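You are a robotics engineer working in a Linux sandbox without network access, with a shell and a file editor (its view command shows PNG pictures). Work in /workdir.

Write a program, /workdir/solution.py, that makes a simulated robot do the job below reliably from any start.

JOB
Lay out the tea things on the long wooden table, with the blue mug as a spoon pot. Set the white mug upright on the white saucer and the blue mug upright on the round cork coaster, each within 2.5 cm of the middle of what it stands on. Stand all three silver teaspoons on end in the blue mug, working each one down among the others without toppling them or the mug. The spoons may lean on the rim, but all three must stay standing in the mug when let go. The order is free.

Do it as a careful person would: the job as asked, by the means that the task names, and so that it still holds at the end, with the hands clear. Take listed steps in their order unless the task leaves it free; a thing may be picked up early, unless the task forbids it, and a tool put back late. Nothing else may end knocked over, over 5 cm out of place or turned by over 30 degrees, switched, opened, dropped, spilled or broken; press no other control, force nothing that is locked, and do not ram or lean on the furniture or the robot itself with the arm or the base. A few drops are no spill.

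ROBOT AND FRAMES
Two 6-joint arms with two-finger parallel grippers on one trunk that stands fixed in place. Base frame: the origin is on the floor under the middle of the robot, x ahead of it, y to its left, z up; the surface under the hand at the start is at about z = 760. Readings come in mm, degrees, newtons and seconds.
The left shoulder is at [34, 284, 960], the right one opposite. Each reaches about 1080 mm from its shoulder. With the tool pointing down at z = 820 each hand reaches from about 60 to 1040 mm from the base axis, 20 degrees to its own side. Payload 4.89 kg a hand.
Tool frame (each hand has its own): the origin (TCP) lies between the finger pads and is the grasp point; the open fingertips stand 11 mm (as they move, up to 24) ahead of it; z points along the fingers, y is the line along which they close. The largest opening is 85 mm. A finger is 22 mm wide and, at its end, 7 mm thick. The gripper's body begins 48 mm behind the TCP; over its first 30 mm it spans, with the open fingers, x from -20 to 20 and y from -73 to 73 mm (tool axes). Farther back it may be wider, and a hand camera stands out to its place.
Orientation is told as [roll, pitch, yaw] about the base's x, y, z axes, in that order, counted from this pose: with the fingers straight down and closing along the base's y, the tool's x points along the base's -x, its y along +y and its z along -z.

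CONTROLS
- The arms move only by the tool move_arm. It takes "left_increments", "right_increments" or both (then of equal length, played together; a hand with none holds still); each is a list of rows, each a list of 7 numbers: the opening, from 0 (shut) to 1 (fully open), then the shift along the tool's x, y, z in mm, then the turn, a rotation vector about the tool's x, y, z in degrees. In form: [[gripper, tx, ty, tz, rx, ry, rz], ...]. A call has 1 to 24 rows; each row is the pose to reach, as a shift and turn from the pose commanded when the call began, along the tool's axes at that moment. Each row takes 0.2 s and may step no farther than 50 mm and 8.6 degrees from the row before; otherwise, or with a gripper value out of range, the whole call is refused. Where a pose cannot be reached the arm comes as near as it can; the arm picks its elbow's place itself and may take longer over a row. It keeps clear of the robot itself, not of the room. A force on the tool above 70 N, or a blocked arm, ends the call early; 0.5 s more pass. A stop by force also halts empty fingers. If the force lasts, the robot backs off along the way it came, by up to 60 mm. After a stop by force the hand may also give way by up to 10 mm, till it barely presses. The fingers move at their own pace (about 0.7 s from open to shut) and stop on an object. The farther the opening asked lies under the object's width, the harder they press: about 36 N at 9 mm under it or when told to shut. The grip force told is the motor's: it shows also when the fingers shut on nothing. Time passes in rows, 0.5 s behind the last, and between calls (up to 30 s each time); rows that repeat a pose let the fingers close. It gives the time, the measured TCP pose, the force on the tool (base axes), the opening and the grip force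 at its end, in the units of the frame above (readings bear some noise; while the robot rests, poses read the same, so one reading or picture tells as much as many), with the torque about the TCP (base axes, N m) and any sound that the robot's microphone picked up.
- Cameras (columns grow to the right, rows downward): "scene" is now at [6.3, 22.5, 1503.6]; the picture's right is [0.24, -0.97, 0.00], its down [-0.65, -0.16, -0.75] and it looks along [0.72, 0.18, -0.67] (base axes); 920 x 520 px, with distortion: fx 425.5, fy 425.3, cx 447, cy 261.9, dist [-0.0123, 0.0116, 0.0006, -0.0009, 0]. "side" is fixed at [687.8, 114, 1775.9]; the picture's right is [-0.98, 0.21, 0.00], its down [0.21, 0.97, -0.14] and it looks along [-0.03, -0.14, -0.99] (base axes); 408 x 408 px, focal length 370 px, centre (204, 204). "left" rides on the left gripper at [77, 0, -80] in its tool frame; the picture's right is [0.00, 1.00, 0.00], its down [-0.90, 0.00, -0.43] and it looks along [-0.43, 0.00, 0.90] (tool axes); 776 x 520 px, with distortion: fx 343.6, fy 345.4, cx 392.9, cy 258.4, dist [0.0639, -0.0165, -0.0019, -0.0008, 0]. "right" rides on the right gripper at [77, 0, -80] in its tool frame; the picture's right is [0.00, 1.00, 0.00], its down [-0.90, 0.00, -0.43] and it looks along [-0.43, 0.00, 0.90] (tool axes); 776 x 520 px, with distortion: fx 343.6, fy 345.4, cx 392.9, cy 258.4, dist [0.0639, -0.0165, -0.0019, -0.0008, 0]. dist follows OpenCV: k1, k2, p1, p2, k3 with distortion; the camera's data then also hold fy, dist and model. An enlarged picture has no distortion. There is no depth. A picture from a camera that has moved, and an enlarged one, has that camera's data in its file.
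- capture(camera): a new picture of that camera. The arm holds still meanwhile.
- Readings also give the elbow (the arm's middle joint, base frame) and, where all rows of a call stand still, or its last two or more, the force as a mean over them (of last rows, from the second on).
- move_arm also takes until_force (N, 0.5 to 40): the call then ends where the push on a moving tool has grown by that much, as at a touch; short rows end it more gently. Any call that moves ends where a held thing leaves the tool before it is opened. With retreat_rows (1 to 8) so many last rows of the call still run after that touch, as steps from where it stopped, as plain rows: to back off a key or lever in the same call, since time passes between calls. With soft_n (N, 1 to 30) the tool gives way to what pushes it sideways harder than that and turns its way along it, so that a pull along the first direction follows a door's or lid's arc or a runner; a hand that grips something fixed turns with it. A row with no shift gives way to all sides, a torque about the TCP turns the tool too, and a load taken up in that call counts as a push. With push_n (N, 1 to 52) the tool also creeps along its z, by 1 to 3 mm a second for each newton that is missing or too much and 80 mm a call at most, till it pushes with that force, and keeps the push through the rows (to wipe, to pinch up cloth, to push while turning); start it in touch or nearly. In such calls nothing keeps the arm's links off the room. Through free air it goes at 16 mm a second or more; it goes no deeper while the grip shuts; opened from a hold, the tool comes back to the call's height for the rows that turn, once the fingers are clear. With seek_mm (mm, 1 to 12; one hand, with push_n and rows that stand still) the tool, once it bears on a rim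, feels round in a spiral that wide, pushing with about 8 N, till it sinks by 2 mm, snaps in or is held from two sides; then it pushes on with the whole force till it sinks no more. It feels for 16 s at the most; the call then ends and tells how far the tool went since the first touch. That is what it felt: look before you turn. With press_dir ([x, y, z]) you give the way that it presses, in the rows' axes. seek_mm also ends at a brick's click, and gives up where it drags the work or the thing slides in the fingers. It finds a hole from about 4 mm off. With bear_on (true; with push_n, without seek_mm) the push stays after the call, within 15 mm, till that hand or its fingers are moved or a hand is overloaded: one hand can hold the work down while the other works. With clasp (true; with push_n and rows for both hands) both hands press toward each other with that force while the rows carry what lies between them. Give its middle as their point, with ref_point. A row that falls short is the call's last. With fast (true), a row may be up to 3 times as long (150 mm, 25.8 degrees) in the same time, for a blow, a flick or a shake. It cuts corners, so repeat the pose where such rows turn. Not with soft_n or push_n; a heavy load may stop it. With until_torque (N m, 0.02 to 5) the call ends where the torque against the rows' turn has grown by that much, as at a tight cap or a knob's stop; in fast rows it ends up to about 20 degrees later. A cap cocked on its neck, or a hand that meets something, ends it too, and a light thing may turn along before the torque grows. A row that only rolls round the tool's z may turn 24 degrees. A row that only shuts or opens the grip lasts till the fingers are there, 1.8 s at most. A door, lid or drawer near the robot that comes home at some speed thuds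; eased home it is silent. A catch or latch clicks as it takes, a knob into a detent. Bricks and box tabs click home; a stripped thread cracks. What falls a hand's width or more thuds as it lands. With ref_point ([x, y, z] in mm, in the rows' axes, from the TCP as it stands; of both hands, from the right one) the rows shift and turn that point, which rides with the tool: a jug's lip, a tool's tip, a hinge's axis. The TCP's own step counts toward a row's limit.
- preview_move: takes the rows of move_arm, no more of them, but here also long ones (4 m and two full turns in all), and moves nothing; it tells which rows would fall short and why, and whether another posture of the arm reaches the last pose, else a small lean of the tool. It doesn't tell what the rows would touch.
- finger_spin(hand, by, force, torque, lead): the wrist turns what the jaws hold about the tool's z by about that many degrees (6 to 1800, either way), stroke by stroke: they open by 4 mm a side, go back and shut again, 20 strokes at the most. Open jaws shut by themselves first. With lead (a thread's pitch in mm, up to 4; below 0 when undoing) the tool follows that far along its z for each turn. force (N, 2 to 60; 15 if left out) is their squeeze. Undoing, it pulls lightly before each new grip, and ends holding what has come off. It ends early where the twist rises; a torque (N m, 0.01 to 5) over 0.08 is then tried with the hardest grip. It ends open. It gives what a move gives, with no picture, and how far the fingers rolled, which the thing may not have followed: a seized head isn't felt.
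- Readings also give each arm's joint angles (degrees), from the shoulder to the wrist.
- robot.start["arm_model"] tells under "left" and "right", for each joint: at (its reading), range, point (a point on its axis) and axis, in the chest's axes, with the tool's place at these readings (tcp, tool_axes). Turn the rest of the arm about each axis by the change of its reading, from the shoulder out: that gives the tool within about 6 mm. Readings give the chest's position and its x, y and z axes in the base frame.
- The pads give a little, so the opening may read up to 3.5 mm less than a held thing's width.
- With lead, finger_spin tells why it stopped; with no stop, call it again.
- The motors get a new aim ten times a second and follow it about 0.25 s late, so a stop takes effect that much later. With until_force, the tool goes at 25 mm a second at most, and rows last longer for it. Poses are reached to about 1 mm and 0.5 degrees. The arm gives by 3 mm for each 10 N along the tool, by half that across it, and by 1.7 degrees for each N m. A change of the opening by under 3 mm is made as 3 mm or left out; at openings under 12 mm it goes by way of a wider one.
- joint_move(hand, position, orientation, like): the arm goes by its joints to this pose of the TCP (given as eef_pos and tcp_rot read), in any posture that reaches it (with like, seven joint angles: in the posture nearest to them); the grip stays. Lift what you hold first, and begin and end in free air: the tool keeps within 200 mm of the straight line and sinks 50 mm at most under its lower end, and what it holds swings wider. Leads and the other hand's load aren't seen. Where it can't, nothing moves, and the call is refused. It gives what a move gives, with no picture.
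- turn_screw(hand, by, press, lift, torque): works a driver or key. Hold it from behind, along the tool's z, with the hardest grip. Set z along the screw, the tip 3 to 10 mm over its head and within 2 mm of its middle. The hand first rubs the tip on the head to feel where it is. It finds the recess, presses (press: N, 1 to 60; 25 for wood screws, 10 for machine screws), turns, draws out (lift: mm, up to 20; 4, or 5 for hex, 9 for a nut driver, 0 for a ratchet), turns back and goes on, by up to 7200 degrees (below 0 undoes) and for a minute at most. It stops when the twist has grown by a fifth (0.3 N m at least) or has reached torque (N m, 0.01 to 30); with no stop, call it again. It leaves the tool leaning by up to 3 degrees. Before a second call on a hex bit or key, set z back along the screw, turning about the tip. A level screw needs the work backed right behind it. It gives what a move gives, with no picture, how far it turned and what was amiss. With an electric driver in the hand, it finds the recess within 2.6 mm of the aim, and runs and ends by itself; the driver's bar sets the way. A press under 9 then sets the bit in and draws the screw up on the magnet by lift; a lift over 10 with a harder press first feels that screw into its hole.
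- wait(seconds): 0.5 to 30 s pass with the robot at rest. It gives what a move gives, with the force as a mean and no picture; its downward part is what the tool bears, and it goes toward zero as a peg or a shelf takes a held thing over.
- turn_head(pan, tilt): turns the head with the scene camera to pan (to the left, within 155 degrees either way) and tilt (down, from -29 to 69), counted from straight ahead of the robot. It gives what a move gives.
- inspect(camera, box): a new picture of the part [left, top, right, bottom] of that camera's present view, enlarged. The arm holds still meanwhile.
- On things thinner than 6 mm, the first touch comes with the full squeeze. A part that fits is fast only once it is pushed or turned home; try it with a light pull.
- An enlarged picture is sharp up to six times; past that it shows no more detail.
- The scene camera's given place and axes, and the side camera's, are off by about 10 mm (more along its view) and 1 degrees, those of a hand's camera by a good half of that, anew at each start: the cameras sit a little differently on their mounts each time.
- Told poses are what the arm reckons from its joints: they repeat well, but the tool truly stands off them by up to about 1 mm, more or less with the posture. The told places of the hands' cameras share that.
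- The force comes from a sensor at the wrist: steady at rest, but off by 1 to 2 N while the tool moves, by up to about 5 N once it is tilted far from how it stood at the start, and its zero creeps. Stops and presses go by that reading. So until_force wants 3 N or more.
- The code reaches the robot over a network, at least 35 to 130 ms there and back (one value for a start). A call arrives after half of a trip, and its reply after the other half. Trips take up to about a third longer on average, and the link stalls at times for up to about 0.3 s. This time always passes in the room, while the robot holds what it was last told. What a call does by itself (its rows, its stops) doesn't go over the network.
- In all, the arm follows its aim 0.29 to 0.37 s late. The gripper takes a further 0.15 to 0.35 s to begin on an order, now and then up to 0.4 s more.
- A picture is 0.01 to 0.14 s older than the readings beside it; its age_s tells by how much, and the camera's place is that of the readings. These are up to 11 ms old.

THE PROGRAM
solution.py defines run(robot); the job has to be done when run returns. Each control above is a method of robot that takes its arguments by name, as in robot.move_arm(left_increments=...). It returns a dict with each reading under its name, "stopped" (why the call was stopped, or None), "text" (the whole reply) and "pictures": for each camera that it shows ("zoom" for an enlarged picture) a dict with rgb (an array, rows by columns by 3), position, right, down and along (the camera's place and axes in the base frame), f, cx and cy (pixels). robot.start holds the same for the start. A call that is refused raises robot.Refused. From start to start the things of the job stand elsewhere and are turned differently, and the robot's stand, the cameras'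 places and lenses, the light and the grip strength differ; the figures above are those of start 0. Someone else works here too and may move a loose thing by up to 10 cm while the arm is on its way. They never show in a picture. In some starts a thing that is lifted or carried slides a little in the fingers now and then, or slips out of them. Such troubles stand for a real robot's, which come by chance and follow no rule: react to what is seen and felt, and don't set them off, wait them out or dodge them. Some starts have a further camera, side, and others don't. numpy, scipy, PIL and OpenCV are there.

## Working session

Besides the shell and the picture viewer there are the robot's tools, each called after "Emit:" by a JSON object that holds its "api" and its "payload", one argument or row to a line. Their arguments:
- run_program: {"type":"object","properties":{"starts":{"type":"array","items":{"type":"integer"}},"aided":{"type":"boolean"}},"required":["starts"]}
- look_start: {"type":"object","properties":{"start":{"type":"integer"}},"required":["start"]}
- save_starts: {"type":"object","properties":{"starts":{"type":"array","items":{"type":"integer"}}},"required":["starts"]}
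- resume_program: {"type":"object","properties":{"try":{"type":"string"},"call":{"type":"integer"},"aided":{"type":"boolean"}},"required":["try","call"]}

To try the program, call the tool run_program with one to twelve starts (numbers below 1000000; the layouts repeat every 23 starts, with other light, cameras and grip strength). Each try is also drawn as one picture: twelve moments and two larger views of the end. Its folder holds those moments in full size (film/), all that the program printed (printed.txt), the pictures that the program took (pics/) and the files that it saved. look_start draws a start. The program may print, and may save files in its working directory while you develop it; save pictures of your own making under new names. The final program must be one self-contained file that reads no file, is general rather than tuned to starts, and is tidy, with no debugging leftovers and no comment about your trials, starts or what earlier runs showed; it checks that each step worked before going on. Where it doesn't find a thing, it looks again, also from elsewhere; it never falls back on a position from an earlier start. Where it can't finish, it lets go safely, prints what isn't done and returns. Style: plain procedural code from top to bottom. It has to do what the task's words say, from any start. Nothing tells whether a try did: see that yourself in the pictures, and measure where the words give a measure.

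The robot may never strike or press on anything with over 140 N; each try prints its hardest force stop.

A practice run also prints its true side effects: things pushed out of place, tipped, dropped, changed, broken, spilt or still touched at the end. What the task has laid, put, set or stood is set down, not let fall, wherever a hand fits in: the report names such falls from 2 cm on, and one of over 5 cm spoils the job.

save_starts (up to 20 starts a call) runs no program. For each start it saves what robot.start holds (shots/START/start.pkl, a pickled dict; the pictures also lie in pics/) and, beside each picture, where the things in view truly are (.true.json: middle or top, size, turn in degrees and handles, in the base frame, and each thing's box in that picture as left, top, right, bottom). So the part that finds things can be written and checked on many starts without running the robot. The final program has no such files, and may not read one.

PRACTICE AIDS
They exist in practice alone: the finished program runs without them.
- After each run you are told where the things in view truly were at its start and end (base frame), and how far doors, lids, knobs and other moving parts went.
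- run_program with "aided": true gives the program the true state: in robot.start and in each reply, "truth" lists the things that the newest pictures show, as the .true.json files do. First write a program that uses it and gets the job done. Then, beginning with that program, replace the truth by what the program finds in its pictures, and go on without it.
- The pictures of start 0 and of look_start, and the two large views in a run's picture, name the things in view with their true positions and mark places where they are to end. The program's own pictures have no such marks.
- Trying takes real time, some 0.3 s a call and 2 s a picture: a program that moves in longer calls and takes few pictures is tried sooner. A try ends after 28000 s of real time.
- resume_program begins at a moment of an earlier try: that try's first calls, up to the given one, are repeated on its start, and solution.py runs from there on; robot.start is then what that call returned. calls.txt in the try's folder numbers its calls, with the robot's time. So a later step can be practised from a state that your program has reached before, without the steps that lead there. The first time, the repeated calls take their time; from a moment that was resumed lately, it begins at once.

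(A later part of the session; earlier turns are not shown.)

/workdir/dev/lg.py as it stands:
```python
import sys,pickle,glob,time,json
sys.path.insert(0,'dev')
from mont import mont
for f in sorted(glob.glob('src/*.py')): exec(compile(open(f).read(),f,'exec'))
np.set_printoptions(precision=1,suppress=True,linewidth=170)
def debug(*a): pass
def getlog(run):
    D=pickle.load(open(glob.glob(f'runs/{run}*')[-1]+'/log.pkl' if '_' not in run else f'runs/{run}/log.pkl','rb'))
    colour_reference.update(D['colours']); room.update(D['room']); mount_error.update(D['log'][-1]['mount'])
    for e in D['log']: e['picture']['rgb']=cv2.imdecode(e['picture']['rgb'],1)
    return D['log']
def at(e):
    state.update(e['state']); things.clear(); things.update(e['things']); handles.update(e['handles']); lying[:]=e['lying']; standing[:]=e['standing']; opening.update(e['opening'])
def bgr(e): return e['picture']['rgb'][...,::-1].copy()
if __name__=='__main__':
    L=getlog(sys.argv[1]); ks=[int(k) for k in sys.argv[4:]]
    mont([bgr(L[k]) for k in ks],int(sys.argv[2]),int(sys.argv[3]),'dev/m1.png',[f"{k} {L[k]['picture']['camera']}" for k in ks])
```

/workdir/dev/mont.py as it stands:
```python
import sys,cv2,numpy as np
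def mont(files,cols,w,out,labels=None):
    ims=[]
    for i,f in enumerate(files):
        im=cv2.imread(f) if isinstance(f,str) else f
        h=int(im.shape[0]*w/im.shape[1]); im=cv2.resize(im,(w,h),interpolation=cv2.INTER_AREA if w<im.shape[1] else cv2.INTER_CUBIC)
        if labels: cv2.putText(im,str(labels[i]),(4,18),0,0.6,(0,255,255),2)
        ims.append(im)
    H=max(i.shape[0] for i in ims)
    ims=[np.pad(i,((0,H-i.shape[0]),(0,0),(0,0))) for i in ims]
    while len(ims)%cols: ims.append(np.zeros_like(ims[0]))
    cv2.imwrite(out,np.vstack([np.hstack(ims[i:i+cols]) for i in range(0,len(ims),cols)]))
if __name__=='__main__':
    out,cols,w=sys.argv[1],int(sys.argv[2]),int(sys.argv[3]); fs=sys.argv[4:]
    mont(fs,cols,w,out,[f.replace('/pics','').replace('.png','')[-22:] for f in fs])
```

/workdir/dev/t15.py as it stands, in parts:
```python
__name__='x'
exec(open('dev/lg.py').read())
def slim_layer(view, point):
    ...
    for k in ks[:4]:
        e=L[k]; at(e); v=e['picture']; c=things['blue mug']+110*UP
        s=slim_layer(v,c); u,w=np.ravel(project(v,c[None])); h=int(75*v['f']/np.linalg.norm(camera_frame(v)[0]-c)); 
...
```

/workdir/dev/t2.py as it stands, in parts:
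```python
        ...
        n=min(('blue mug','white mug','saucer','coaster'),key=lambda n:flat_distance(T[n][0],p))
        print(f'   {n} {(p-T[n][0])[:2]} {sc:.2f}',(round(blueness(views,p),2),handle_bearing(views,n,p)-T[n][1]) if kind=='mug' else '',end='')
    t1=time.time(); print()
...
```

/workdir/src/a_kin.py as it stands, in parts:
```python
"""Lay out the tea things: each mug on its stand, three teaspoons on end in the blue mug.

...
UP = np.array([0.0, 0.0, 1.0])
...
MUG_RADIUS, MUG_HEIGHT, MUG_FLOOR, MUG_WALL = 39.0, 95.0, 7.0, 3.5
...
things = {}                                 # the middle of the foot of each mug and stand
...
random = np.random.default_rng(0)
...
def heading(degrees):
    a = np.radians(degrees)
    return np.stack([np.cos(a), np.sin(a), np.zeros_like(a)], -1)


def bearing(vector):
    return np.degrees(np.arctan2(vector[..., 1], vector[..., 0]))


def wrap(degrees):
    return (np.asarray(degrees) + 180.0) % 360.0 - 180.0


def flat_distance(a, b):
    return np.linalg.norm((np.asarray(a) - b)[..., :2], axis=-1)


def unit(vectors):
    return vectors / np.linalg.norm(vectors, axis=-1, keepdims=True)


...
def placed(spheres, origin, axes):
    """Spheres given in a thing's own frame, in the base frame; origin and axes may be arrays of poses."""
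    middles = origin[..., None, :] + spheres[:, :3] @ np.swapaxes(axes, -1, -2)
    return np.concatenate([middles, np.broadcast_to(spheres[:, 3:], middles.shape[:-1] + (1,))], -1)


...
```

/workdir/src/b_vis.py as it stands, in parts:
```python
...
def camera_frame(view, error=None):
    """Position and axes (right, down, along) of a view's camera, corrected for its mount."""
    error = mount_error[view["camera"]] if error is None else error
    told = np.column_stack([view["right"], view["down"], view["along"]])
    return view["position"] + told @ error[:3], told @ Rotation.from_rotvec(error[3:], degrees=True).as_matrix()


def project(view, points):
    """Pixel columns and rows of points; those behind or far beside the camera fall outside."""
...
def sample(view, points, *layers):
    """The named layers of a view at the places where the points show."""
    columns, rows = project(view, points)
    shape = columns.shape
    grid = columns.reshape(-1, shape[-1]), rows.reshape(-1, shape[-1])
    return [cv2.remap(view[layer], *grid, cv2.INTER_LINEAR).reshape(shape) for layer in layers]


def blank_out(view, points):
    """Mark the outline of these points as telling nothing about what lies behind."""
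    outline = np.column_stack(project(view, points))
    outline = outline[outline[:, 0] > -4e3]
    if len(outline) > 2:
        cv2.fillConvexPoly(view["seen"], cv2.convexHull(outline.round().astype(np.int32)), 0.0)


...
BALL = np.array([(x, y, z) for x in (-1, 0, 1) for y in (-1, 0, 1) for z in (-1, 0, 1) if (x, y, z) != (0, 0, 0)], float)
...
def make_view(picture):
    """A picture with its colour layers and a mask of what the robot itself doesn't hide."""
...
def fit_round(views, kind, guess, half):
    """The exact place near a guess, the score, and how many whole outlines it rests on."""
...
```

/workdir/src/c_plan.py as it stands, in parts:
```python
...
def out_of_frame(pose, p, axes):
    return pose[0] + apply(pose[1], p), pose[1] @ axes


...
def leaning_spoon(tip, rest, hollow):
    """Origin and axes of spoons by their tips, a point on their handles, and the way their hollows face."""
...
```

View /workdir/dev/m1.png

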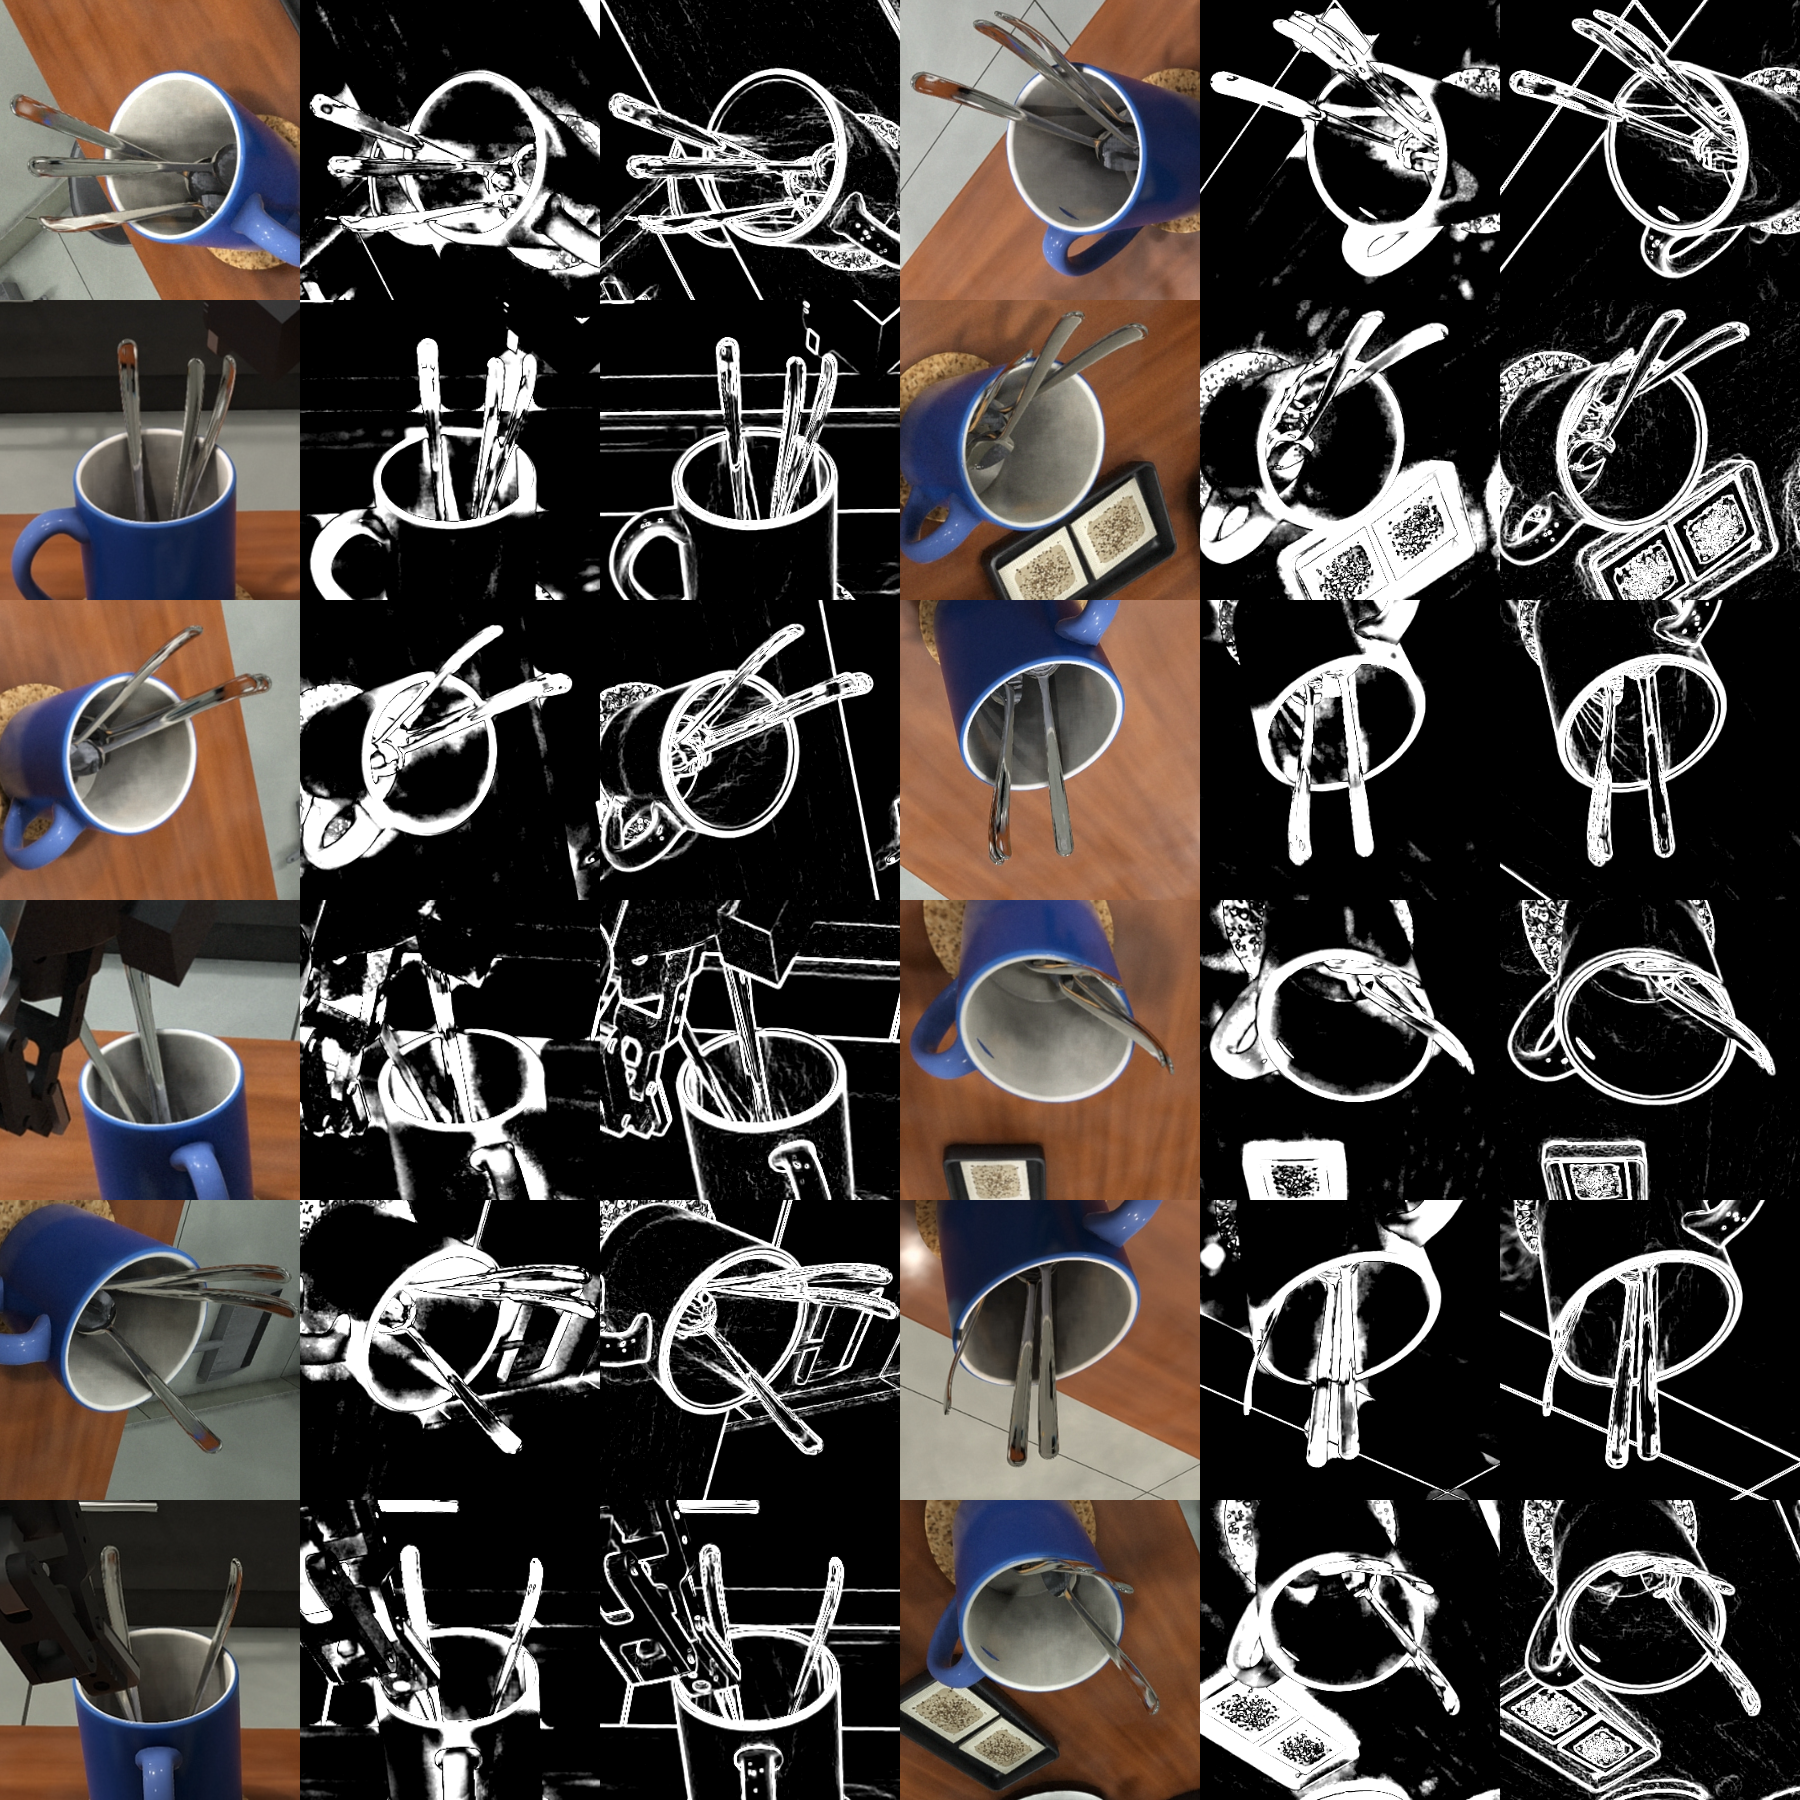

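```bash
cd /workdir && cat > dev/t16.py <<'EOF'
__name__='x'
exec(open('dev/lg.py').read())
HANDLE_LINE = np.array([(x, 0, np.interp(x, [-45, 15], [1.3, 12.5]), 0) for x in np.arange(-67, 0, 5.0)])

def add_edges(view, point):
    scale = view["f"] / np.linalg.norm(camera_frame(view)[0] - point)
    level = cv2.GaussianBlur(np.sqrt(view["rgb"] * np.float32(255)), (0, 0), max(0.7, 0.3 * scale))
    gy, gx = (part * scale for part in np.gradient(level, axis=(0, 1)))
    slope = ((gx + 1j * gy) ** 2).sum(-1)
    view["edge"] = slope / (np.abs(slope) + 15 ** 2)
    view["scale"] = scale

def blur_edges(view, mm):
    for name, part in (("cos", view["edge"].real), ("sin", view["edge"].imag)):
        view[name] = cv2.GaussianBlur(np.float32(part * view["seen"]), (0, 0), mm * view["scale"])

def leaning(rows):
    mug = things["blue mug"]
    tip = mug + np.column_stack([rows[:, :2], np.full(len(rows), MUG_FLOOR)])
    rest = mug + np.column_stack([rows[:, 2:4], np.full(len(rows), MUG_HEIGHT)])
    return tip, rest

def handle_scores(views, rows):
    mug = things["blue mug"]
    tip, rest = leaning(rows)
    line = tip[:, None] + np.arange(75, 140, 5.0)[:, None] * unit(rest - tip)[:, None]
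    out = []
    for view in views:
        eye = camera_frame(view)[0]
        u, v = project(view, line[:, [0, -1]])
        way = (np.diff(u) + 1j * np.diff(v))[:, 0]
        length = np.abs(way) / view["scale"] / 60
        way = -(way / (np.abs(way) + 1e-6)) ** 2
        c, s, seen = sample(view, line, "cos", "sin", "seen")
        through = line + (eye - line) * ((mug[2] + MUG_HEIGHT - line[..., 2]) / (eye[2] - line[..., 2]))[..., None]
        shown = (line[..., 2] > mug[2] + MUG_HEIGHT) | (flat_distance(through, mug) < 34)
        fit = np.minimum(c * way.real[:, None] + s * way.imag[:, None], 0.5)
        out.append(np.stack([(fit * shown).mean(1) * length, (seen * shown).mean(1) * length]))
    return np.array(out)

def combine(o): 
    return np.minimum(o[:,0] - 0.2*o[:,1], 9).sum(0)
def clip_rows(rows):
    pairs = rows.reshape(-1, 2, 2)
    return (pairs / np.maximum(np.linalg.norm(pairs, axis=-1, keepdims=True) / np.array([[31], [35]]), 1)).reshape(-1, 4)

def find_standing(views, n=4):
    mug = things["blue mug"]; found = []
    for view in views: add_edges(view, mug + 110 * UP)
    for _ in range(n):
        for view in views: blur_edges(view, 2.5)
        rows = clip_rows(random.uniform(-38, 38, (12000, 4)))
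        for spread in (4, 2, 1):
            best = rows[combine(handle_scores(views, rows)).argsort()[-40:]]
            rows = clip_rows(np.concatenate([best, np.repeat(best, 25, 0) + random.normal(0, spread * np.array([2, 2, 1, 1]), (1000, 4))]))
        o = handle_scores(views, rows); i = combine(o).argmax()
        found.append((rows[i], combine(o)[i], o[:, :, i]))
        tip, rest = (x[0] for x in leaning(rows[i:i + 1]))
        for view in views:
            blank_out(view, np.concatenate([tip + t * unit(rest - tip) + 5.5 * BALL for t in (60, 140)]))
    return found
def desc(tip,rim): return f"az{bearing(rim):5.0f} r{np.hypot(*rim[:2]):3.0f} tip{np.round(tip[:2])}"
if 1:
  for r in sys.argv[1:]:
    L=getlog(r); print(r)
    for n in (1,2,3):
        idx=[k for k,e in enumerate(L) if len(e['standing'])==n][:10]
        if not idx: continue
        ks=[idx[i] for i in (1,3,4,6,8)]
        at(L[ks[0]]); mug=things['blue mug']
        T={}
        for k in idx:
            ts=[t for t in L[k]['truth'] if t['name']=='teaspoon' and t['centre'][2]>800]
            if len(ts)==n: T=ts
        for t in T:
            c=np.array(t['centre']); d=unit(np.array(t['handles'][0])-c)
            print('   true ',desc(c-70*d-mug,c+d*(mug[2]+95-c[2])/d[2]-mug))
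        for sel in (ks[:3],ks):
            t0=time.time()
            for row,sc,o in find_standing([make_view(L[k]['picture']) for k in sel]):
                print('  ',n,len(sel),desc(row[:2],row[2:]),f'{sc:.2f}',(o[:,0]*100).round(),(o[:,1]*100).round())
            print('   t',round(time.time()-t0,1))
EOF
python dev/t16.py 011_start3 011_start14 011_start4
```

```text
011_start3
   true  az  -47 r 34 tip[  9. -11.]
   1 3 az  -51 r 33 tip[-23.   2.] 0.51 [32. 37. 41.] [ 94.  99. 103.]
   1 3 az  -58 r 35 tip[-18.  -6.] 0.13 [1. 7. 5.] [0. 0. 0.]
   1 3 az  -63 r 35 tip[-17. -26.] 0.04 [-0.  1.  4.] [0. 0. 0.]
   1 3 az  -46 r 35 tip[-18.  15.] 0.03 [ 4. -0. -0.] [1. 0. 0.]
   t 0.8
   1 5 az  -51 r 34 tip[3. 2.] 0.69 [31. 32. 40. 27. 17.] [93. 85. 97. 80. 39.]
   1 5 az  -54 r 35 tip[-10. -14.] 0.16 [6. 5. 4. 2. 0.] [8. 0. 0. 0. 0.]
   1 5 az  -44 r 35 tip[10.  9.] 0.03 [ 3. -0. -1.  1. -0.] [1. 0. 0. 0. 0.]
   1 5 az  -59 r 35 tip[-11. -29.] 0.02 [-1. -0.  3. -1.  1.] [0. 0. 0. 0. 0.]
   t 1.2
   true  az   19 r 34 tip[8. 6.]
   true  az  -46 r 34 tip[ 10. -10.]
   2 3 az   16 r 34 tip[-7.  8.] 0.50 [34. 36. 36.] [ 87.  90. 102.]
   2 3 az  -52 r 34 tip[0. 0.] 0.47 [33. 28. 38.] [86. 75. 98.]
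   2 3 az   24 r 35 tip[-4. 14.] 0.18 [3. 8. 8.] [0. 0. 0.]
   2 3 az  174 r 35 tip[-27.  11.] 0.13 [16. 15.  3.] [59. 46.  0.]
   t 0.7
   2 5 az   16 r 34 tip[-2. 10.] 0.75 [34. 36. 35. 34. 24.] [ 87.  89. 102.  75.  88.]
   2 5 az  -49 r 34 tip[-10.  -0.] 0.75 [33. 30. 37. 32. 28.] [ 87.  83. 101.  83.  68.]
   2 5 az   24 r 35 tip[ 2. 16.] 0.19 [4. 6. 6. 1. 3.] [0. 0. 0. 0. 1.]
   2 5 az  177 r 35 tip[-30.   6.] 0.13 [16. 12.  8. 13. 10.] [56. 49. 11. 63. 48.]
   t 1.3
   true  az   19 r 34 tip[9. 6.]
   true  az  -48 r 34 tip[13. -7.]
   true  az  -28 r 32 tip[-18.  -5.]
   3 3 az  -32 r 33 tip[-31.  -1.] 0.71 [39. 50. 41.] [101. 113.  80.]
   3 3 az   16 r 35 tip[-18.   4.] 0.61 [41. 47. 36.] [ 95. 115. 103.]
   3 3 az  -55 r 34 tip[ 1. -2.] 0.42 [37. 34. 22.] [108.  94.  52.]
   3 3 az   24 r 33 tip[-6. 15.] 0.18 [ 4. 13.  2.] [0. 1. 0.]
   t 0.7
   3 5 az  -30 r 35 tip[-31.  -3.] 0.93 [37. 51. 41. 30. 25.] [100. 114.  80.  82.  79.]
   3 5 az   16 r 34 tip[-7.  8.] 0.77 [40. 45. 34. 25. 22.] [ 95. 113. 102.  58.  77.]
   3 5 az  -48 r 34 tip[-7. -0.] 0.57 [33. 30. 16. 27. 10.] [99. 78. 43. 78.  0.]
   3 5 az  -57 r 35 tip[-8. -8.] 0.27 [12.  5.  6.  3.  1.] [2. 0. 0. 0. 0.]
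   t 1.1
011_start14
   true  az   25 r 35 tip[ 8. 10.]
   1 3 az   23 r 33 tip[-11.   1.] 0.49 [35. 27. 42.] [ 89.  80. 106.]
   1 3 az   15 r 32 tip[-17.  -7.] 0.14 [ 1. -1. 14.] [0. 0. 0.]
   1 3 az   30 r 35 tip[-6. 11.] 0.08 [4. 2. 1.] [0. 0. 0.]
   1 3 az   30 r 31 tip[-29.  12.] 0.03 [-0.  3.  0.] [0. 0. 0.]
   t 0.7
   1 5 az   22 r 34 tip[-1.  4.] 0.77 [36. 26. 39. 33. 30.] [ 87.  77. 105.  71.  98.]
   1 5 az   14 r 35 tip[-0. -5.] 0.13 [ 1.  1. 10. -0.  2.] [0. 0. 2. 0. 0.]
   1 5 az   12 r 35 tip[ 14. -22.] 0.06 [-0.  3. -1. -0.  4.] [0. 0. 0. 0. 0.]
   1 5 az   28 r 35 tip[-6. 14.] 0.06 [ 2.  1.  3.  0. -0.] [0. 0. 1. 0. 0.]
   t 1.2
   true  az   24 r 30 tip[-2. -3.]
   true  az   25 r 34 tip[12. 14.]
   2 3 az   23 r 31 tip[-27. -11.] 0.75 [44. 38. 50.] [ 93.  85. 107.]
   2 3 az   11 r 32 tip[ 14. -27.] 0.16 [ 2. 15. 15.] [ 0. 38. 40.]
   2 3 az   23 r 35 tip[-20.  11.] 0.11 [12. -0.  4.] [22.  0.  2.]
   2 3 az -158 r 35 tip[ -3. -31.] 0.08 [ 9. 15.  0.] [36. 50.  0.]
   t 0.7
   2 5 az   22 r 32 tip[-17.  -5.] 1.08 [44. 37. 47. 23. 43.] [ 92.  82. 107.  53.  97.]
   2 5 az   12 r 35 tip[ 23. -21.] 0.24 [-0. 14. 11.  1. 24.] [ 0. 41. 32.  5. 53.]
   2 5 az   24 r 35 tip[-20.   9.] 0.12 [ 6. -0.  2.  4.  0.] [3. 0. 0. 0. 0.]
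   2 5 az   29 r 35 tip[-6. 23.] 0.06 [ 4.  1.  1.  1. -0.] [0. 0. 0. 0. 0.]
   t 1.3
   true  az   18 r 30 tip[-1. -6.]
   true  az   20 r 33 tip[13. 11.]
   true  az   72 r 31 tip[-15.  -0.]
   3 3 az   18 r 31 tip[-25. -18.] 0.70 [45. 45. 35.] [99. 98. 73.]
   3 3 az   80 r 28 tip[-25. -18.] 0.54 [44. 37. 23.] [94. 98. 57.]
   3 3 az   76 r 35 tip[-28.  13.] 0.23 [18.  8. 12.] [38. 15. 25.]
   3 3 az    8 r 25 tip[ -8. -22.] 0.17 [10.  5.  4.] [2. 7. 0.]
   t 0.7
   3 5 az   17 r 32 tip[-27. -15.] 1.12 [45. 44. 35. 34. 44.] [100.  98.  73.  77. 102.]
   3 5 az   77 r 30 tip[-24. -19.] 0.79 [44. 35. 23. 22. 34.] [ 95.  98.  57.  45. 100.]
   3 5 az   75 r 35 tip[-28.  13.] 0.34 [19.  9. 12.  5.  7.] [39.  9. 25.  6.  7.]
   3 5 az    9 r 35 tip[ 21. -22.] 0.25 [ 5. 14.  6.  5. 24.] [ 2. 50. 26. 15. 54.]
   t 1.1
011_start4
   true  az  -52 r 34 tip[ 7. -9.]
   1 3 az  -58 r 33 tip[ 2. 10.] 0.46 [32. 20. 41.] [89. 50. 95.]
   1 3 az  -50 r 35 tip[9. 4.] 0.12 [10.  0.  2.] [0. 0. 0.]
   1 3 az  -59 r 35 tip[-15.  -6.] 0.04 [2. 0. 2.] [1. 0. 0.]
   1 3 az  -65 r 35 tip[-18. -25.] 0.03 [ 0. -0.  3.] [0. 0. 0.]
   t 0.6
   1 5 az  -58 r 33 tip[2. 7.] 0.65 [31. 18. 42. 33.  8.] [88. 48. 96. 87. 21.]
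   1 5 az  -50 r 35 tip[10.  1.] 0.21 [10.  0.  1. 10.  0.] [0. 0. 0. 0. 0.]
   1 5 az  -58 r 35 tip[-16.  -4.] 0.05 [ 2. -0.  1.  0.  1.] [0. 0. 0. 0. 0.]
   1 5 az  -64 r 35 tip[-19. -24.] 0.04 [ 0. -0.  3. -0.  0.] [0. 0. 0. 0. 0.]
   t 1.0
   true  az   46 r 32 tip[-7.  9.]
   true  az  -54 r 34 tip[11. -9.]
   2 3 az   45 r 35 tip[-31.  -4.] 0.59 [46. 38. 37.] [111.  94. 106.]
   2 3 az  -59 r 34 tip[1. 4.] 0.46 [32. 27. 39.] [100.  64.  96.]
   2 3 az   54 r 35 tip[-14.  26.] 0.20 [18.  5. 11.] [42.  1. 32.]
   2 3 az  -50 r 35 tip[7. 2.] 0.15 [15.  0.  0.] [1. 0. 0.]
   t 0.6
   2 5 az   46 r 34 tip[-24.   1.] 0.86 [46. 35. 36. 31. 33.] [111.  93. 106.  74.  94.]
   2 5 az  -58 r 34 tip[-1.  7.] 0.63 [32. 26. 39. 29. 15.] [102.  66.  97.  93.  33.]
   2 5 az  -49 r 35 tip[5. 4.] 0.35 [16.  0.  1. 17.  0.] [1. 0. 0. 3. 0.]
   2 5 az   54 r 35 tip[-15.  23.] 0.16 [11.  4.  7.  1.  5.] [19.  1. 24. 13.  1.]
   t 1.1
   true  az   51 r 31 tip[-15.   0.]
   true  az   30 r 32 tip[-6. 11.]
   true  az  -54 r 34 tip[11. -9.]
   3 3 az   44 r 35 tip[-28. -13.] 0.59 [55. 41.  9.] [110. 103.  16.]
   3 3 az  -55 r 33 tip[-0.  7.] 0.61 [37. 31. 45.] [92. 74. 97.]
   3 3 az   28 r 35 tip[-17.  -2.] 0.38 [37. 36.  1.] [ 76. 101.   0.]
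   3 3 az   53 r 35 tip[-30.  -8.] 0.23 [ 1. 22. -0.] [0. 2. 1.]
   t 0.7
   3 5 az   45 r 35 tip[-28.  -8.] 0.89 [54. 41.  9. 16. 44.] [110. 103.  16.  40. 105.]
   3 5 az  -54 r 34 tip[2. 8.] 0.89 [37. 31. 44. 33. 25.] [92. 73. 97. 85. 58.]
   3 5 az   28 r 35 tip[-14.   3.] 0.66 [38. 36.  2.  9. 45.] [ 82.  99.   0.  31. 105.]
   3 5 az   53 r 35 tip[-31.  -3.] 0.34 [ 1. 20. -0.  1. 13.] [0. 0. 0. 0. 1.]
   t 1.1
```

```bash
cd /workdir && cat > dev/t16.py <<'EOF'
__name__='x'
exec(open('dev/lg.py').read())
HX = np.arange(-67, 14, 5.0)
HANDLE_LINE = np.column_stack([HX, 0*HX, np.interp(HX, [-45, 15], [1.3, 12.5]), np.interp(HX, [-45, 15], [4.2, 1.9])])

def add_edges(view, point):
    scale = view["f"] / np.linalg.norm(camera_frame(view)[0] - point)
    level = cv2.GaussianBlur(np.sqrt(view["rgb"] * np.float32(255)), (0, 0), max(0.7, 0.3 * scale))
    gy, gx = (part * scale for part in np.gradient(level, axis=(0, 1)))
    slope = ((gx + 1j * gy) ** 2).sum(-1)
    view["edge"] = slope / (np.abs(slope) + 15 ** 2)
    view["scale"] = scale

def blur_edges(view, mm):
    for name, part in (("cos", view["edge"].real), ("sin", view["edge"].imag)):
        view[name] = cv2.GaussianBlur(np.float32(part * view["seen"]), (0, 0), mm * view["scale"])

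def leaning(rows):
    mug = things["blue mug"]
    tip = mug + np.column_stack([rows[:, :2], np.full(len(rows), MUG_FLOOR)])
    rest = mug + np.column_stack([rows[:, 2:4], np.full(len(rows), MUG_HEIGHT)])
    return leaning_spoon(tip, rest, heading(rows[:,4]))

def handle_scores(views, rows):
    mug = things["blue mug"]
    origins, frames = leaning(rows)
    line = placed(HANDLE_LINE, origins, frames)[..., :3]
    out = []
    for view in views:
        eye = camera_frame(view)[0]
        across = np.cross(unit(origins - eye), frames[..., 0]); length = np.linalg.norm(across, axis=-1); across = unit(across)
        half = np.hypot((across * frames[..., 1]).sum(-1)[:, None] * HANDLE_LINE[:, 3], (across * frames[..., 2]).sum(-1)[:, None] * 1.3)
        u, v = project(view, line[:, [0, -1]])
        way = (np.diff(u) + 1j * np.diff(v))
        way = -(way / (np.abs(way) + 1e-6)) ** 2
        through = line + (eye - line) * ((mug[2] + MUG_HEIGHT - line[..., 2]) / (eye[2] - line[..., 2]))[..., None]
        shown = (line[..., 2] > mug[2] + MUG_HEIGHT) | (flat_distance(through, mug) < 34)
        tot = 0
        for side in (-1, 1):
            c, s, seen = sample(view, line + side * half[..., None] * across[:, None], "cos", "sin", "seen")
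            fit = np.minimum(c * way.real + s * way.imag, 0.7)
            tot = tot + np.stack([(fit * shown * seen).mean(1) * length, (seen * shown).mean(1) * length]) / 2
        out.append(tot)
    return np.array(out)

def combine(o,b): 
    return (o[:,0] - b*o[:,1]).sum(0)
def clip_rows(rows):
    pairs = rows[:, :4].reshape(-1, 2, 2)
    return np.column_stack([(pairs / np.maximum(np.linalg.norm(pairs, axis=-1, keepdims=True) / np.array([[31], [35]]), 1)).reshape(-1, 4), rows[:, 4]])

def find_standing(views, n=4):
    mug = things["blue mug"]; found = []
    for view in views: add_edges(view, mug + 110 * UP)
    for _ in range(n):
        rows = clip_rows(random.uniform(-1, 1, (12000, 5)) * [30, 30, 40, 40, 180])
        for blur, keep, b in ((2.5, 150, 0.15), (1.6, 60, .2), (1.0, 25, .25), (0.6, 10, .3), (0.6, 4, .3)):
            for view in views: blur_edges(view, blur)
            o = handle_scores(views, rows); order = combine(o,b).argsort()
            best = rows[order[-keep:]]
            rows = clip_rows(best[np.arange(1500) % keep] + random.normal(0, blur * np.array([4, 4, 1, 1, 20]), (1500, 5)) * np.linspace(0, 1.3, 1500)[:, None])
        i = order[-1]
        spoon = [x[0] for x in leaning(best[-1:])]
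        found.append((best[-1], combine(o,b)[i], o[:, :, i]))
        for view in views:
            for a, c in zip(HANDLE_LINE[:-1], HANDLE_LINE[1:]):
                blank_out(view, out_of_frame(spoon, np.concatenate([e[:3] + BALL * [4.5, e[3] + 1.7, 3.0] for e in (a, c)]), np.eye(3))[0])
    return found
def desc(tip,rim): return f"az{bearing(rim):5.0f} r{np.hypot(*rim[:2]):3.0f} tip{np.round(tip[:2])}"
if 1:
  for r in sys.argv[1:]:
    L=getlog(r); print(r)
    for n in (1,2,3):
        idx=[k for k,e in enumerate(L) if len(e['standing'])==n][:10]
        if not idx: continue
        ks=[idx[i] for i in (1,3,4,6,8)]
        at(L[ks[0]]); mug=things['blue mug']
        T={}
        for k in idx:
            ts=[t for t in L[k]['truth'] if t['name']=='teaspoon' and t['centre'][2]>800]
            if len(ts)==n: T=ts
        for t in T:
            c=np.array(t['centre']); d=unit(np.array(t['handles'][0])-c)
            print('   true ',desc(c-70*d-mug,c+d*(mug[2]+95-c[2])/d[2]-mug))
        for sel in (ks[:3],ks):
            t0=time.time()
            for row,sc,o in find_standing([make_view(L[k]['picture']) for k in sel],n+1):
                print('  ',n,len(sel),desc(row[:2],row[2:4]),f'roll{wrap(row[4]-bearing(row[2:4])):5.0f}',f'{sc:.2f}',(o[:,0]*100).round(),(o[:,1]*100).round())
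            print('   t',round(time.time()-t0,1))
EOF
python dev/t16.py 011_start3 011_start14 011_start4
```

```text
011_start3
   true  az  -47 r 34 tip[  9. -11.]
   1 3 az  -49 r 35 tip[ 7. -9.] roll  174 0.50 [39. 26. 53.] [73. 68. 89.]
   1 3 az  -52 r 34 tip[ -1. -11.] roll  170 0.01 [5. 1. 0.] [15.  2.  0.]
   t 1.0
   1 5 az  -48 r 35 tip[ 9. -8.] roll  180 0.69 [41. 25. 52. 28. 16.] [72. 66. 88. 53. 32.]
   1 5 az  -49 r 35 tip[15. -5.] roll -161 0.00 [0. 0. 3. 0. 0.] [1. 0. 7. 0. 0.]
   t 1.4
   true  az   19 r 34 tip[8. 6.]
   true  az  -46 r 34 tip[ 10. -10.]
   2 3 az   18 r 33 tip[6. 9.] roll -177 0.64 [40. 43. 53.] [68. 78. 93.]
   2 3 az  -48 r 35 tip[ 8. -8.] roll  174 0.51 [45. 30. 45.] [78. 61. 88.]
   2 3 az -178 r 35 tip[-28.  -6.] roll  153 0.05 [12. 10. 15.] [47. 36. 25.]
   t 1.2
   2 5 az   18 r 33 tip[ 5. 10.] roll -176 0.90 [41. 40. 52. 33. 34.] [69. 78. 93. 61. 69.]
   2 5 az  -47 r 35 tip[ 9. -7.] roll  177 0.77 [46. 30. 40. 42. 22.] [78. 60. 88. 76. 41.]
   2 5 az  -48 r 35 tip[ 9. -5.] roll  176 0.01 [0. 0. 4. 0. 0.] [ 0.  0. 10.  0.  0.]
   t 2.1
   true  az   19 r 34 tip[9. 6.]
   true  az  -48 r 34 tip[13. -7.]
   true  az  -28 r 32 tip[-18.  -5.]
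   3 3 az  -31 r 35 tip[-18.   4.] roll  -54 0.54 [47. 41. 37.] [92. 83. 64.]
   3 3 az   18 r 32 tip[1. 8.] roll -173 0.61 [40. 48. 49.] [76. 81. 94.]
   3 3 az  -49 r 35 tip[ 7. -8.] roll  152 0.36 [37. 27. 21.] [64. 55. 41.]
   3 3 az -178 r 35 tip[-19.  -9.] roll  175 0.09 [ 6. 12. 14.] [25. 33. 21.]
   t 1.6
   3 5 az   18 r 33 tip[6. 9.] roll -178 0.87 [43. 49. 47. 21. 32.] [74. 79. 93. 40. 64.]
   3 5 az  -28 r 32 tip[-27.  -9.] roll  131 0.72 [45. 43. 38. 26. 29.] [88. 89. 62. 55. 71.]
   3 5 az  -49 r 35 tip[ 9. -6.] roll  171 0.61 [37. 33. 25. 26. 18.] [64. 63. 49. 45. 37.]
   3 5 az  -53 r 35 tip[-12. -10.] roll   43 0.03 [ 9. 10.  7.  0.  0.] [25. 22. 27.  0.  2.]
   t 2.6
011_start14
   true  az   25 r 35 tip[ 8. 10.]
   1 3 az   23 r 33 tip[ 4. 13.] roll -146 0.34 [42. 21. 41.] [76. 67. 93.]
   1 3 az   22 r 33 tip[4. 9.] roll -179 0.06 [ 0.  0. 14.] [ 0.  1. 26.]
   t 1.0
   1 5 az   25 r 33 tip[ 3. 13.] roll  178 0.46 [38. 26. 27. 30. 33.] [75. 67. 93. 57. 67.]
   1 5 az   18 r 35 tip[12.  4.] roll  -34 0.02 [ 3. 11. 18.  1. 11.] [32. 29. 34. 15. 31.]
   t 1.6
   true  az   24 r 30 tip[-2. -3.]
   true  az   25 r 34 tip[12. 14.]
   2 3 az   24 r 28 tip[-18.   2.] roll  -97 0.59 [54. 35. 47.] [87. 78. 93.]
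   2 3 az   22 r 32 tip[-23.   1.] roll  -32 0.19 [17. 11. 19.] [34. 22. 38.]
   2 3 az   17 r 32 tip[ 19. -25.] roll   35 0.09 [ 0. 22. 21.] [ 0. 55. 56.]
   t 1.3
   2 5 az   22 r 31 tip[-7. -9.] roll  123 0.70 [40. 44. 45. 11. 41.] [81. 81. 92. 38. 76.]
   2 5 az   15 r 35 tip[  9. -20.] roll   14 0.12 [ 0. 23. 23.  0. 17.] [ 0. 60. 60.  0. 50.]
   2 5 az   24 r 34 tip[ 2. -5.] roll  121 0.04 [9. 0. 1. 2. 0.] [22.  0.  5.  3.  1.]
   t 2.0
   true  az   18 r 30 tip[-1. -6.]
   true  az   20 r 33 tip[13. 11.]
   true  az   72 r 31 tip[-15.  -0.]
   3 3 az   15 r 30 tip[-18.  -4.] roll  -45 0.60 [58. 43. 31.] [89. 88. 62.]
   3 3 az   73 r 29 tip[-26.  -4.] roll -164 0.66 [50. 57. 23.] [80. 91. 43.]
   3 3 az   79 r 35 tip[-22.   4.] roll   37 0.13 [13. 14. 13.] [29. 39. 23.]
   3 3 az   19 r 30 tip[-6. 14.] roll -128 0.15 [12. 26.  9.] [23. 54. 25.]
   t 1.4
   3 5 az   72 r 29 tip[-22.  -3.] roll -171 0.96 [50. 53. 23. 19. 50.] [78. 91. 41. 38. 82.]
   3 5 az   15 r 30 tip[ -0. -13.] roll  158 0.84 [46. 41. 34. 27. 41.] [78. 88. 59. 48. 77.]
   3 5 az   21 r 31 tip[-10.  -5.] roll   53 0.19 [11. 26.  6.  6. 21.] [32. 50. 33. 10. 44.]
   3 5 az   74 r 35 tip[-20.   7.] roll   10 0.11 [10.  9. 10.  1.  1.] [23. 18. 20.  4.  2.]
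   t 2.2
011_start4
   true  az  -52 r 34 tip[ 7. -9.]
   1 3 az  -54 r 34 tip[ 9. -4.] roll  178 0.51 [42. 16. 48.] [67. 35. 81.]
   1 3 az  -57 r 34 tip[-0. -7.] roll -178 0.01 [6. 0. 0.] [17.  0.  0.]
   t 0.8
   1 5 az  -54 r 34 tip[ 9. -4.] roll -179 0.71 [42. 16. 48. 33.  9.] [67. 34. 81. 58. 18.]
   1 5 az  -53 r 34 tip[ 9. -3.] roll  179 0.00 [0. 0. 0. 0. 0.] [0. 0. 0. 0. 0.]
   t 1.3
   true  az   46 r 32 tip[-7.  9.]
   true  az  -54 r 34 tip[11. -9.]
   2 3 az   47 r 32 tip[-9.  7.] roll  171 0.72 [40. 54. 50.] [65. 85. 90.]
   2 3 az  -52 r 35 tip[10. -6.] roll  173 0.54 [41. 28. 45.] [73. 48. 81.]
   2 3 az  -52 r 35 tip[10. -5.] roll  178 0.00 [0. 0. 0.] [0. 0. 0.]
   t 1.1
   2 5 az   47 r 33 tip[-9.  9.] roll  173 1.02 [42. 53. 47. 25. 48.] [66. 85. 90. 49. 83.]
   2 5 az  -52 r 35 tip[ 9. -6.] roll  169 0.76 [40. 28. 45. 45. 14.] [74. 51. 82. 82. 26.]
   2 5 az  -53 r 35 tip[ 6. -5.] roll  155 0.00 [0. 0. 0. 0. 0.] [0. 0. 0. 0. 1.]
   t 2.0
   true  az   51 r 31 tip[-15.   0.]
   true  az   30 r 32 tip[-6. 11.]
   true  az  -54 r 34 tip[11. -9.]
   3 3 az   42 r 34 tip[-12.  -5.] roll  138 0.60 [51. 57.  8.] [84. 95. 11.]
   3 3 az  -52 r 35 tip[11. -7.] roll  168 0.53 [50. 20. 45.] [84. 38. 86.]
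   3 3 az   31 r 32 tip[-13.  10.] roll -157 0.30 [27. 29.  6.] [47. 50.  9.]
   3 3 az   60 r 27 tip[-24. -15.] roll   92 0.18 [ 1. 47.  1.] [ 5. 91.  3.]
   t 1.5
   3 5 az   50 r 32 tip[-17.   1.] roll  173 0.88 [47. 57.  8. 14. 53.] [84. 94. 11. 29. 86.]
   3 5 az  -52 r 35 tip[11. -7.] roll  169 0.73 [50. 23. 42. 40. 11.] [84. 42. 86. 73. 27.]
   3 5 az   32 r 35 tip[-4. 13.] roll -172 0.71 [33. 54.  3.  7. 47.] [58. 88. 10. 15. 77.]
   3 5 az   46 r 35 tip[ -3. -17.] roll   67 0.04 [-0.  4.  0.  0.  3.] [0. 6. 0. 1. 5.]
   t 2.3
```

```bash
cd /workdir && python - <<'EOF'
s=open('dev/t16.py').read()
s=s.replace('''    for view in views: add_edges(view, mug + 110 * UP)
''','''    for view in views:
        place, score, shown = fit_round([view], "mug", mug, 5)
        if n==2: print("      reg", place-mug, round(score,2), round(shown,2))
        if score > 0.5 and shown > 0.5: view["position"] = view["position"] + mug - place
        add_edges(view, mug + 110 * UP)
''').replace("for sel in (ks[:3],ks):","for sel in (ks,):")
open('dev/t16.py','w').write(s)
EOF
python dev/t16.py 011_start3 011_start14 011_start4
```

```text
011_start3
   true  az  -47 r 34 tip[  9. -11.]
      reg [-0.4 -0.1  0. ] 1.42 1.0
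      reg [0.3 0.9 0. ] 1.37 1.0
      reg [-0.5 -1.1  0. ] 1.31 1.0
      reg [-0.4 -0.9  0. ] 1.47 1.0
      reg [-0.5  0.   0. ] 1.44 1.0
   1 5 az  -47 r 34 tip[10. -6.] roll -179 0.82 [42. 34. 53. 29. 18.] [73. 66. 87. 55. 33.]
   1 5 az  -47 r 35 tip[ 9. -7.] roll -176 0.00 [0. 0. 0. 0. 0.] [0. 0. 0. 0. 0.]
   t 1.7
   true  az   19 r 34 tip[8. 6.]
   true  az  -46 r 34 tip[ 10. -10.]
   2 5 az  -47 r 34 tip[ 9. -6.] roll -176 0.88 [47. 33. 47. 42. 21.] [79. 60. 88. 77. 40.]
   2 5 az   18 r 33 tip[5. 9.] roll -178 0.92 [38. 45. 54. 32. 34.] [69. 79. 93. 61. 69.]
   2 5 az  -46 r 35 tip[12. -4.] roll -169 0.00 [0. 0. 0. 0. 0.] [0. 0. 0. 0. 0.]
   t 2.0
   true  az   19 r 34 tip[9. 6.]
   true  az  -48 r 34 tip[13. -7.]
   true  az  -28 r 32 tip[-18.  -5.]
   3 5 az  -28 r 31 tip[-28.  -8.] roll  129 0.71 [44. 42. 38. 25. 31.] [88. 89. 62. 55. 71.]
   3 5 az   18 r 33 tip[7. 7.] roll  173 0.90 [40. 49. 51. 21. 33.] [72. 80. 92. 37. 65.]
   3 5 az  -49 r 35 tip[ 9. -6.] roll  171 0.66 [37. 35. 28. 26. 18.] [64. 63. 50. 46. 37.]
   3 5 az  -51 r 35 tip[ -0. -12.] roll   50 0.04 [0. 9. 5. 1. 0.] [ 0. 15. 18.  2.  0.]
   t 2.4
011_start14
   true  az   25 r 35 tip[ 8. 10.]
      reg [-0.1  0.5  0. ] 1.44 1.0
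      reg [-0.8  2.1  0. ] 1.39 1.0
      reg [-1.9 -1.1  0. ] 1.44 1.0
      reg [ 0.1 -0.7  0. ] 1.35 1.0
      reg [-1.   1.1  0. ] 1.44 1.0
   1 5 az   22 r 33 tip[5. 8.] roll  176 0.80 [39. 36. 48. 29. 37.] [73. 70. 93. 58. 70.]
   1 5 az   22 r 35 tip[10.  7.] roll  167 0.00 [0. 0. 0. 0. 0.] [0. 0. 0. 1. 0.]
   t 1.5
   true  az   24 r 30 tip[-2. -3.]
   true  az   25 r 34 tip[12. 14.]
   2 5 az   20 r 29 tip[-3. -3.] roll -177 0.92 [51. 42. 55. 18. 36.] [85. 75. 95. 43. 68.]
   2 5 az   23 r 34 tip[ 6. 11.] roll -176 0.20 [21.  6.  7. 16.  9.] [41. 10. 23. 30. 24.]
   2 5 az   16 r 35 tip[ 20. -24.] roll   39 0.05 [ 0. 19. 15.  0. 10.] [ 0. 49. 40.  4. 39.]
   t 1.9
   true  az   18 r 30 tip[-1. -6.]
   true  az   20 r 33 tip[13. 11.]
   true  az   72 r 31 tip[-15.  -0.]
   3 5 az   19 r 31 tip[ -8. -15.] roll  133 0.86 [45. 50. 34. 23. 42.] [82. 91. 57. 51. 80.]
   3 5 az   74 r 32 tip[-21.  -2.] roll  177 1.04 [48. 58. 26. 21. 51.] [77. 92. 43. 36. 83.]
   3 5 az   23 r 31 tip[5. 5.] roll  180 0.22 [17. 15. 13.  4. 11.] [30. 33. 27. 10. 26.]
   3 5 az   21 r 34 tip[-3. -4.] roll  118 0.03 [1. 4. 2. 4. 5.] [ 3. 10.  3. 13. 11.]
   t 2.4
011_start4
   true  az  -52 r 34 tip[ 7. -9.]
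      reg [-0.7 -0.4  0. ] 1.43 1.0
      reg [-0.  -0.5  0. ] 1.38 1.0
      reg [ 0.3 -0.7  0. ] 1.31 1.0
      reg [-1.7  0.3  0. ] 1.32 1.0
      reg [-0.1 -0.2  0. ] 1.33 1.0
   1 5 az  -52 r 34 tip[11. -4.] roll  179 0.72 [42. 17. 48. 33. 10.] [66. 37. 81. 57. 19.]
   1 5 az  -52 r 35 tip[12. -6.] roll  174 0.00 [0. 0. 0. 0. 0.] [0. 0. 0. 0. 0.]
   t 1.4
   true  az   46 r 32 tip[-7.  9.]
   true  az  -54 r 34 tip[11. -9.]
   2 5 az   48 r 33 tip[-8. 11.] roll  178 1.03 [43. 52. 49. 26. 45.] [66. 84. 90. 50. 82.]
   2 5 az  -52 r 34 tip[10. -5.] roll  175 0.82 [41. 29. 46. 48. 12.] [73. 51. 81. 82. 26.]
   2 5 az  -51 r 35 tip[10. -4.] roll  174 0.01 [ 0. -0.  0.  0.  3.] [0. 0. 0. 0. 5.]
   t 2.1
   true  az   51 r 31 tip[-15.   0.]
   true  az   30 r 32 tip[-6. 11.]
   true  az  -54 r 34 tip[11. -9.]
   3 5 az   51 r 33 tip[-19.   4.] roll -173 0.94 [49. 58.  8. 19. 52.] [81. 93. 12. 32. 85.]
   3 5 az  -53 r 34 tip[11. -4.] roll  177 0.84 [49. 25. 47. 40. 20.] [85. 48. 80. 75. 35.]
   3 5 az   31 r 33 tip[-13.  11.] roll -156 0.78 [44. 58.  6.  3. 49.] [74. 90.  9. 19. 80.]
   3 5 az   50 r 34 tip[-21.   1.] roll -100 0.05 [6. 0. 0. 8. 0.] [13.  0.  0. 16.  0.]
   t 2.9
```

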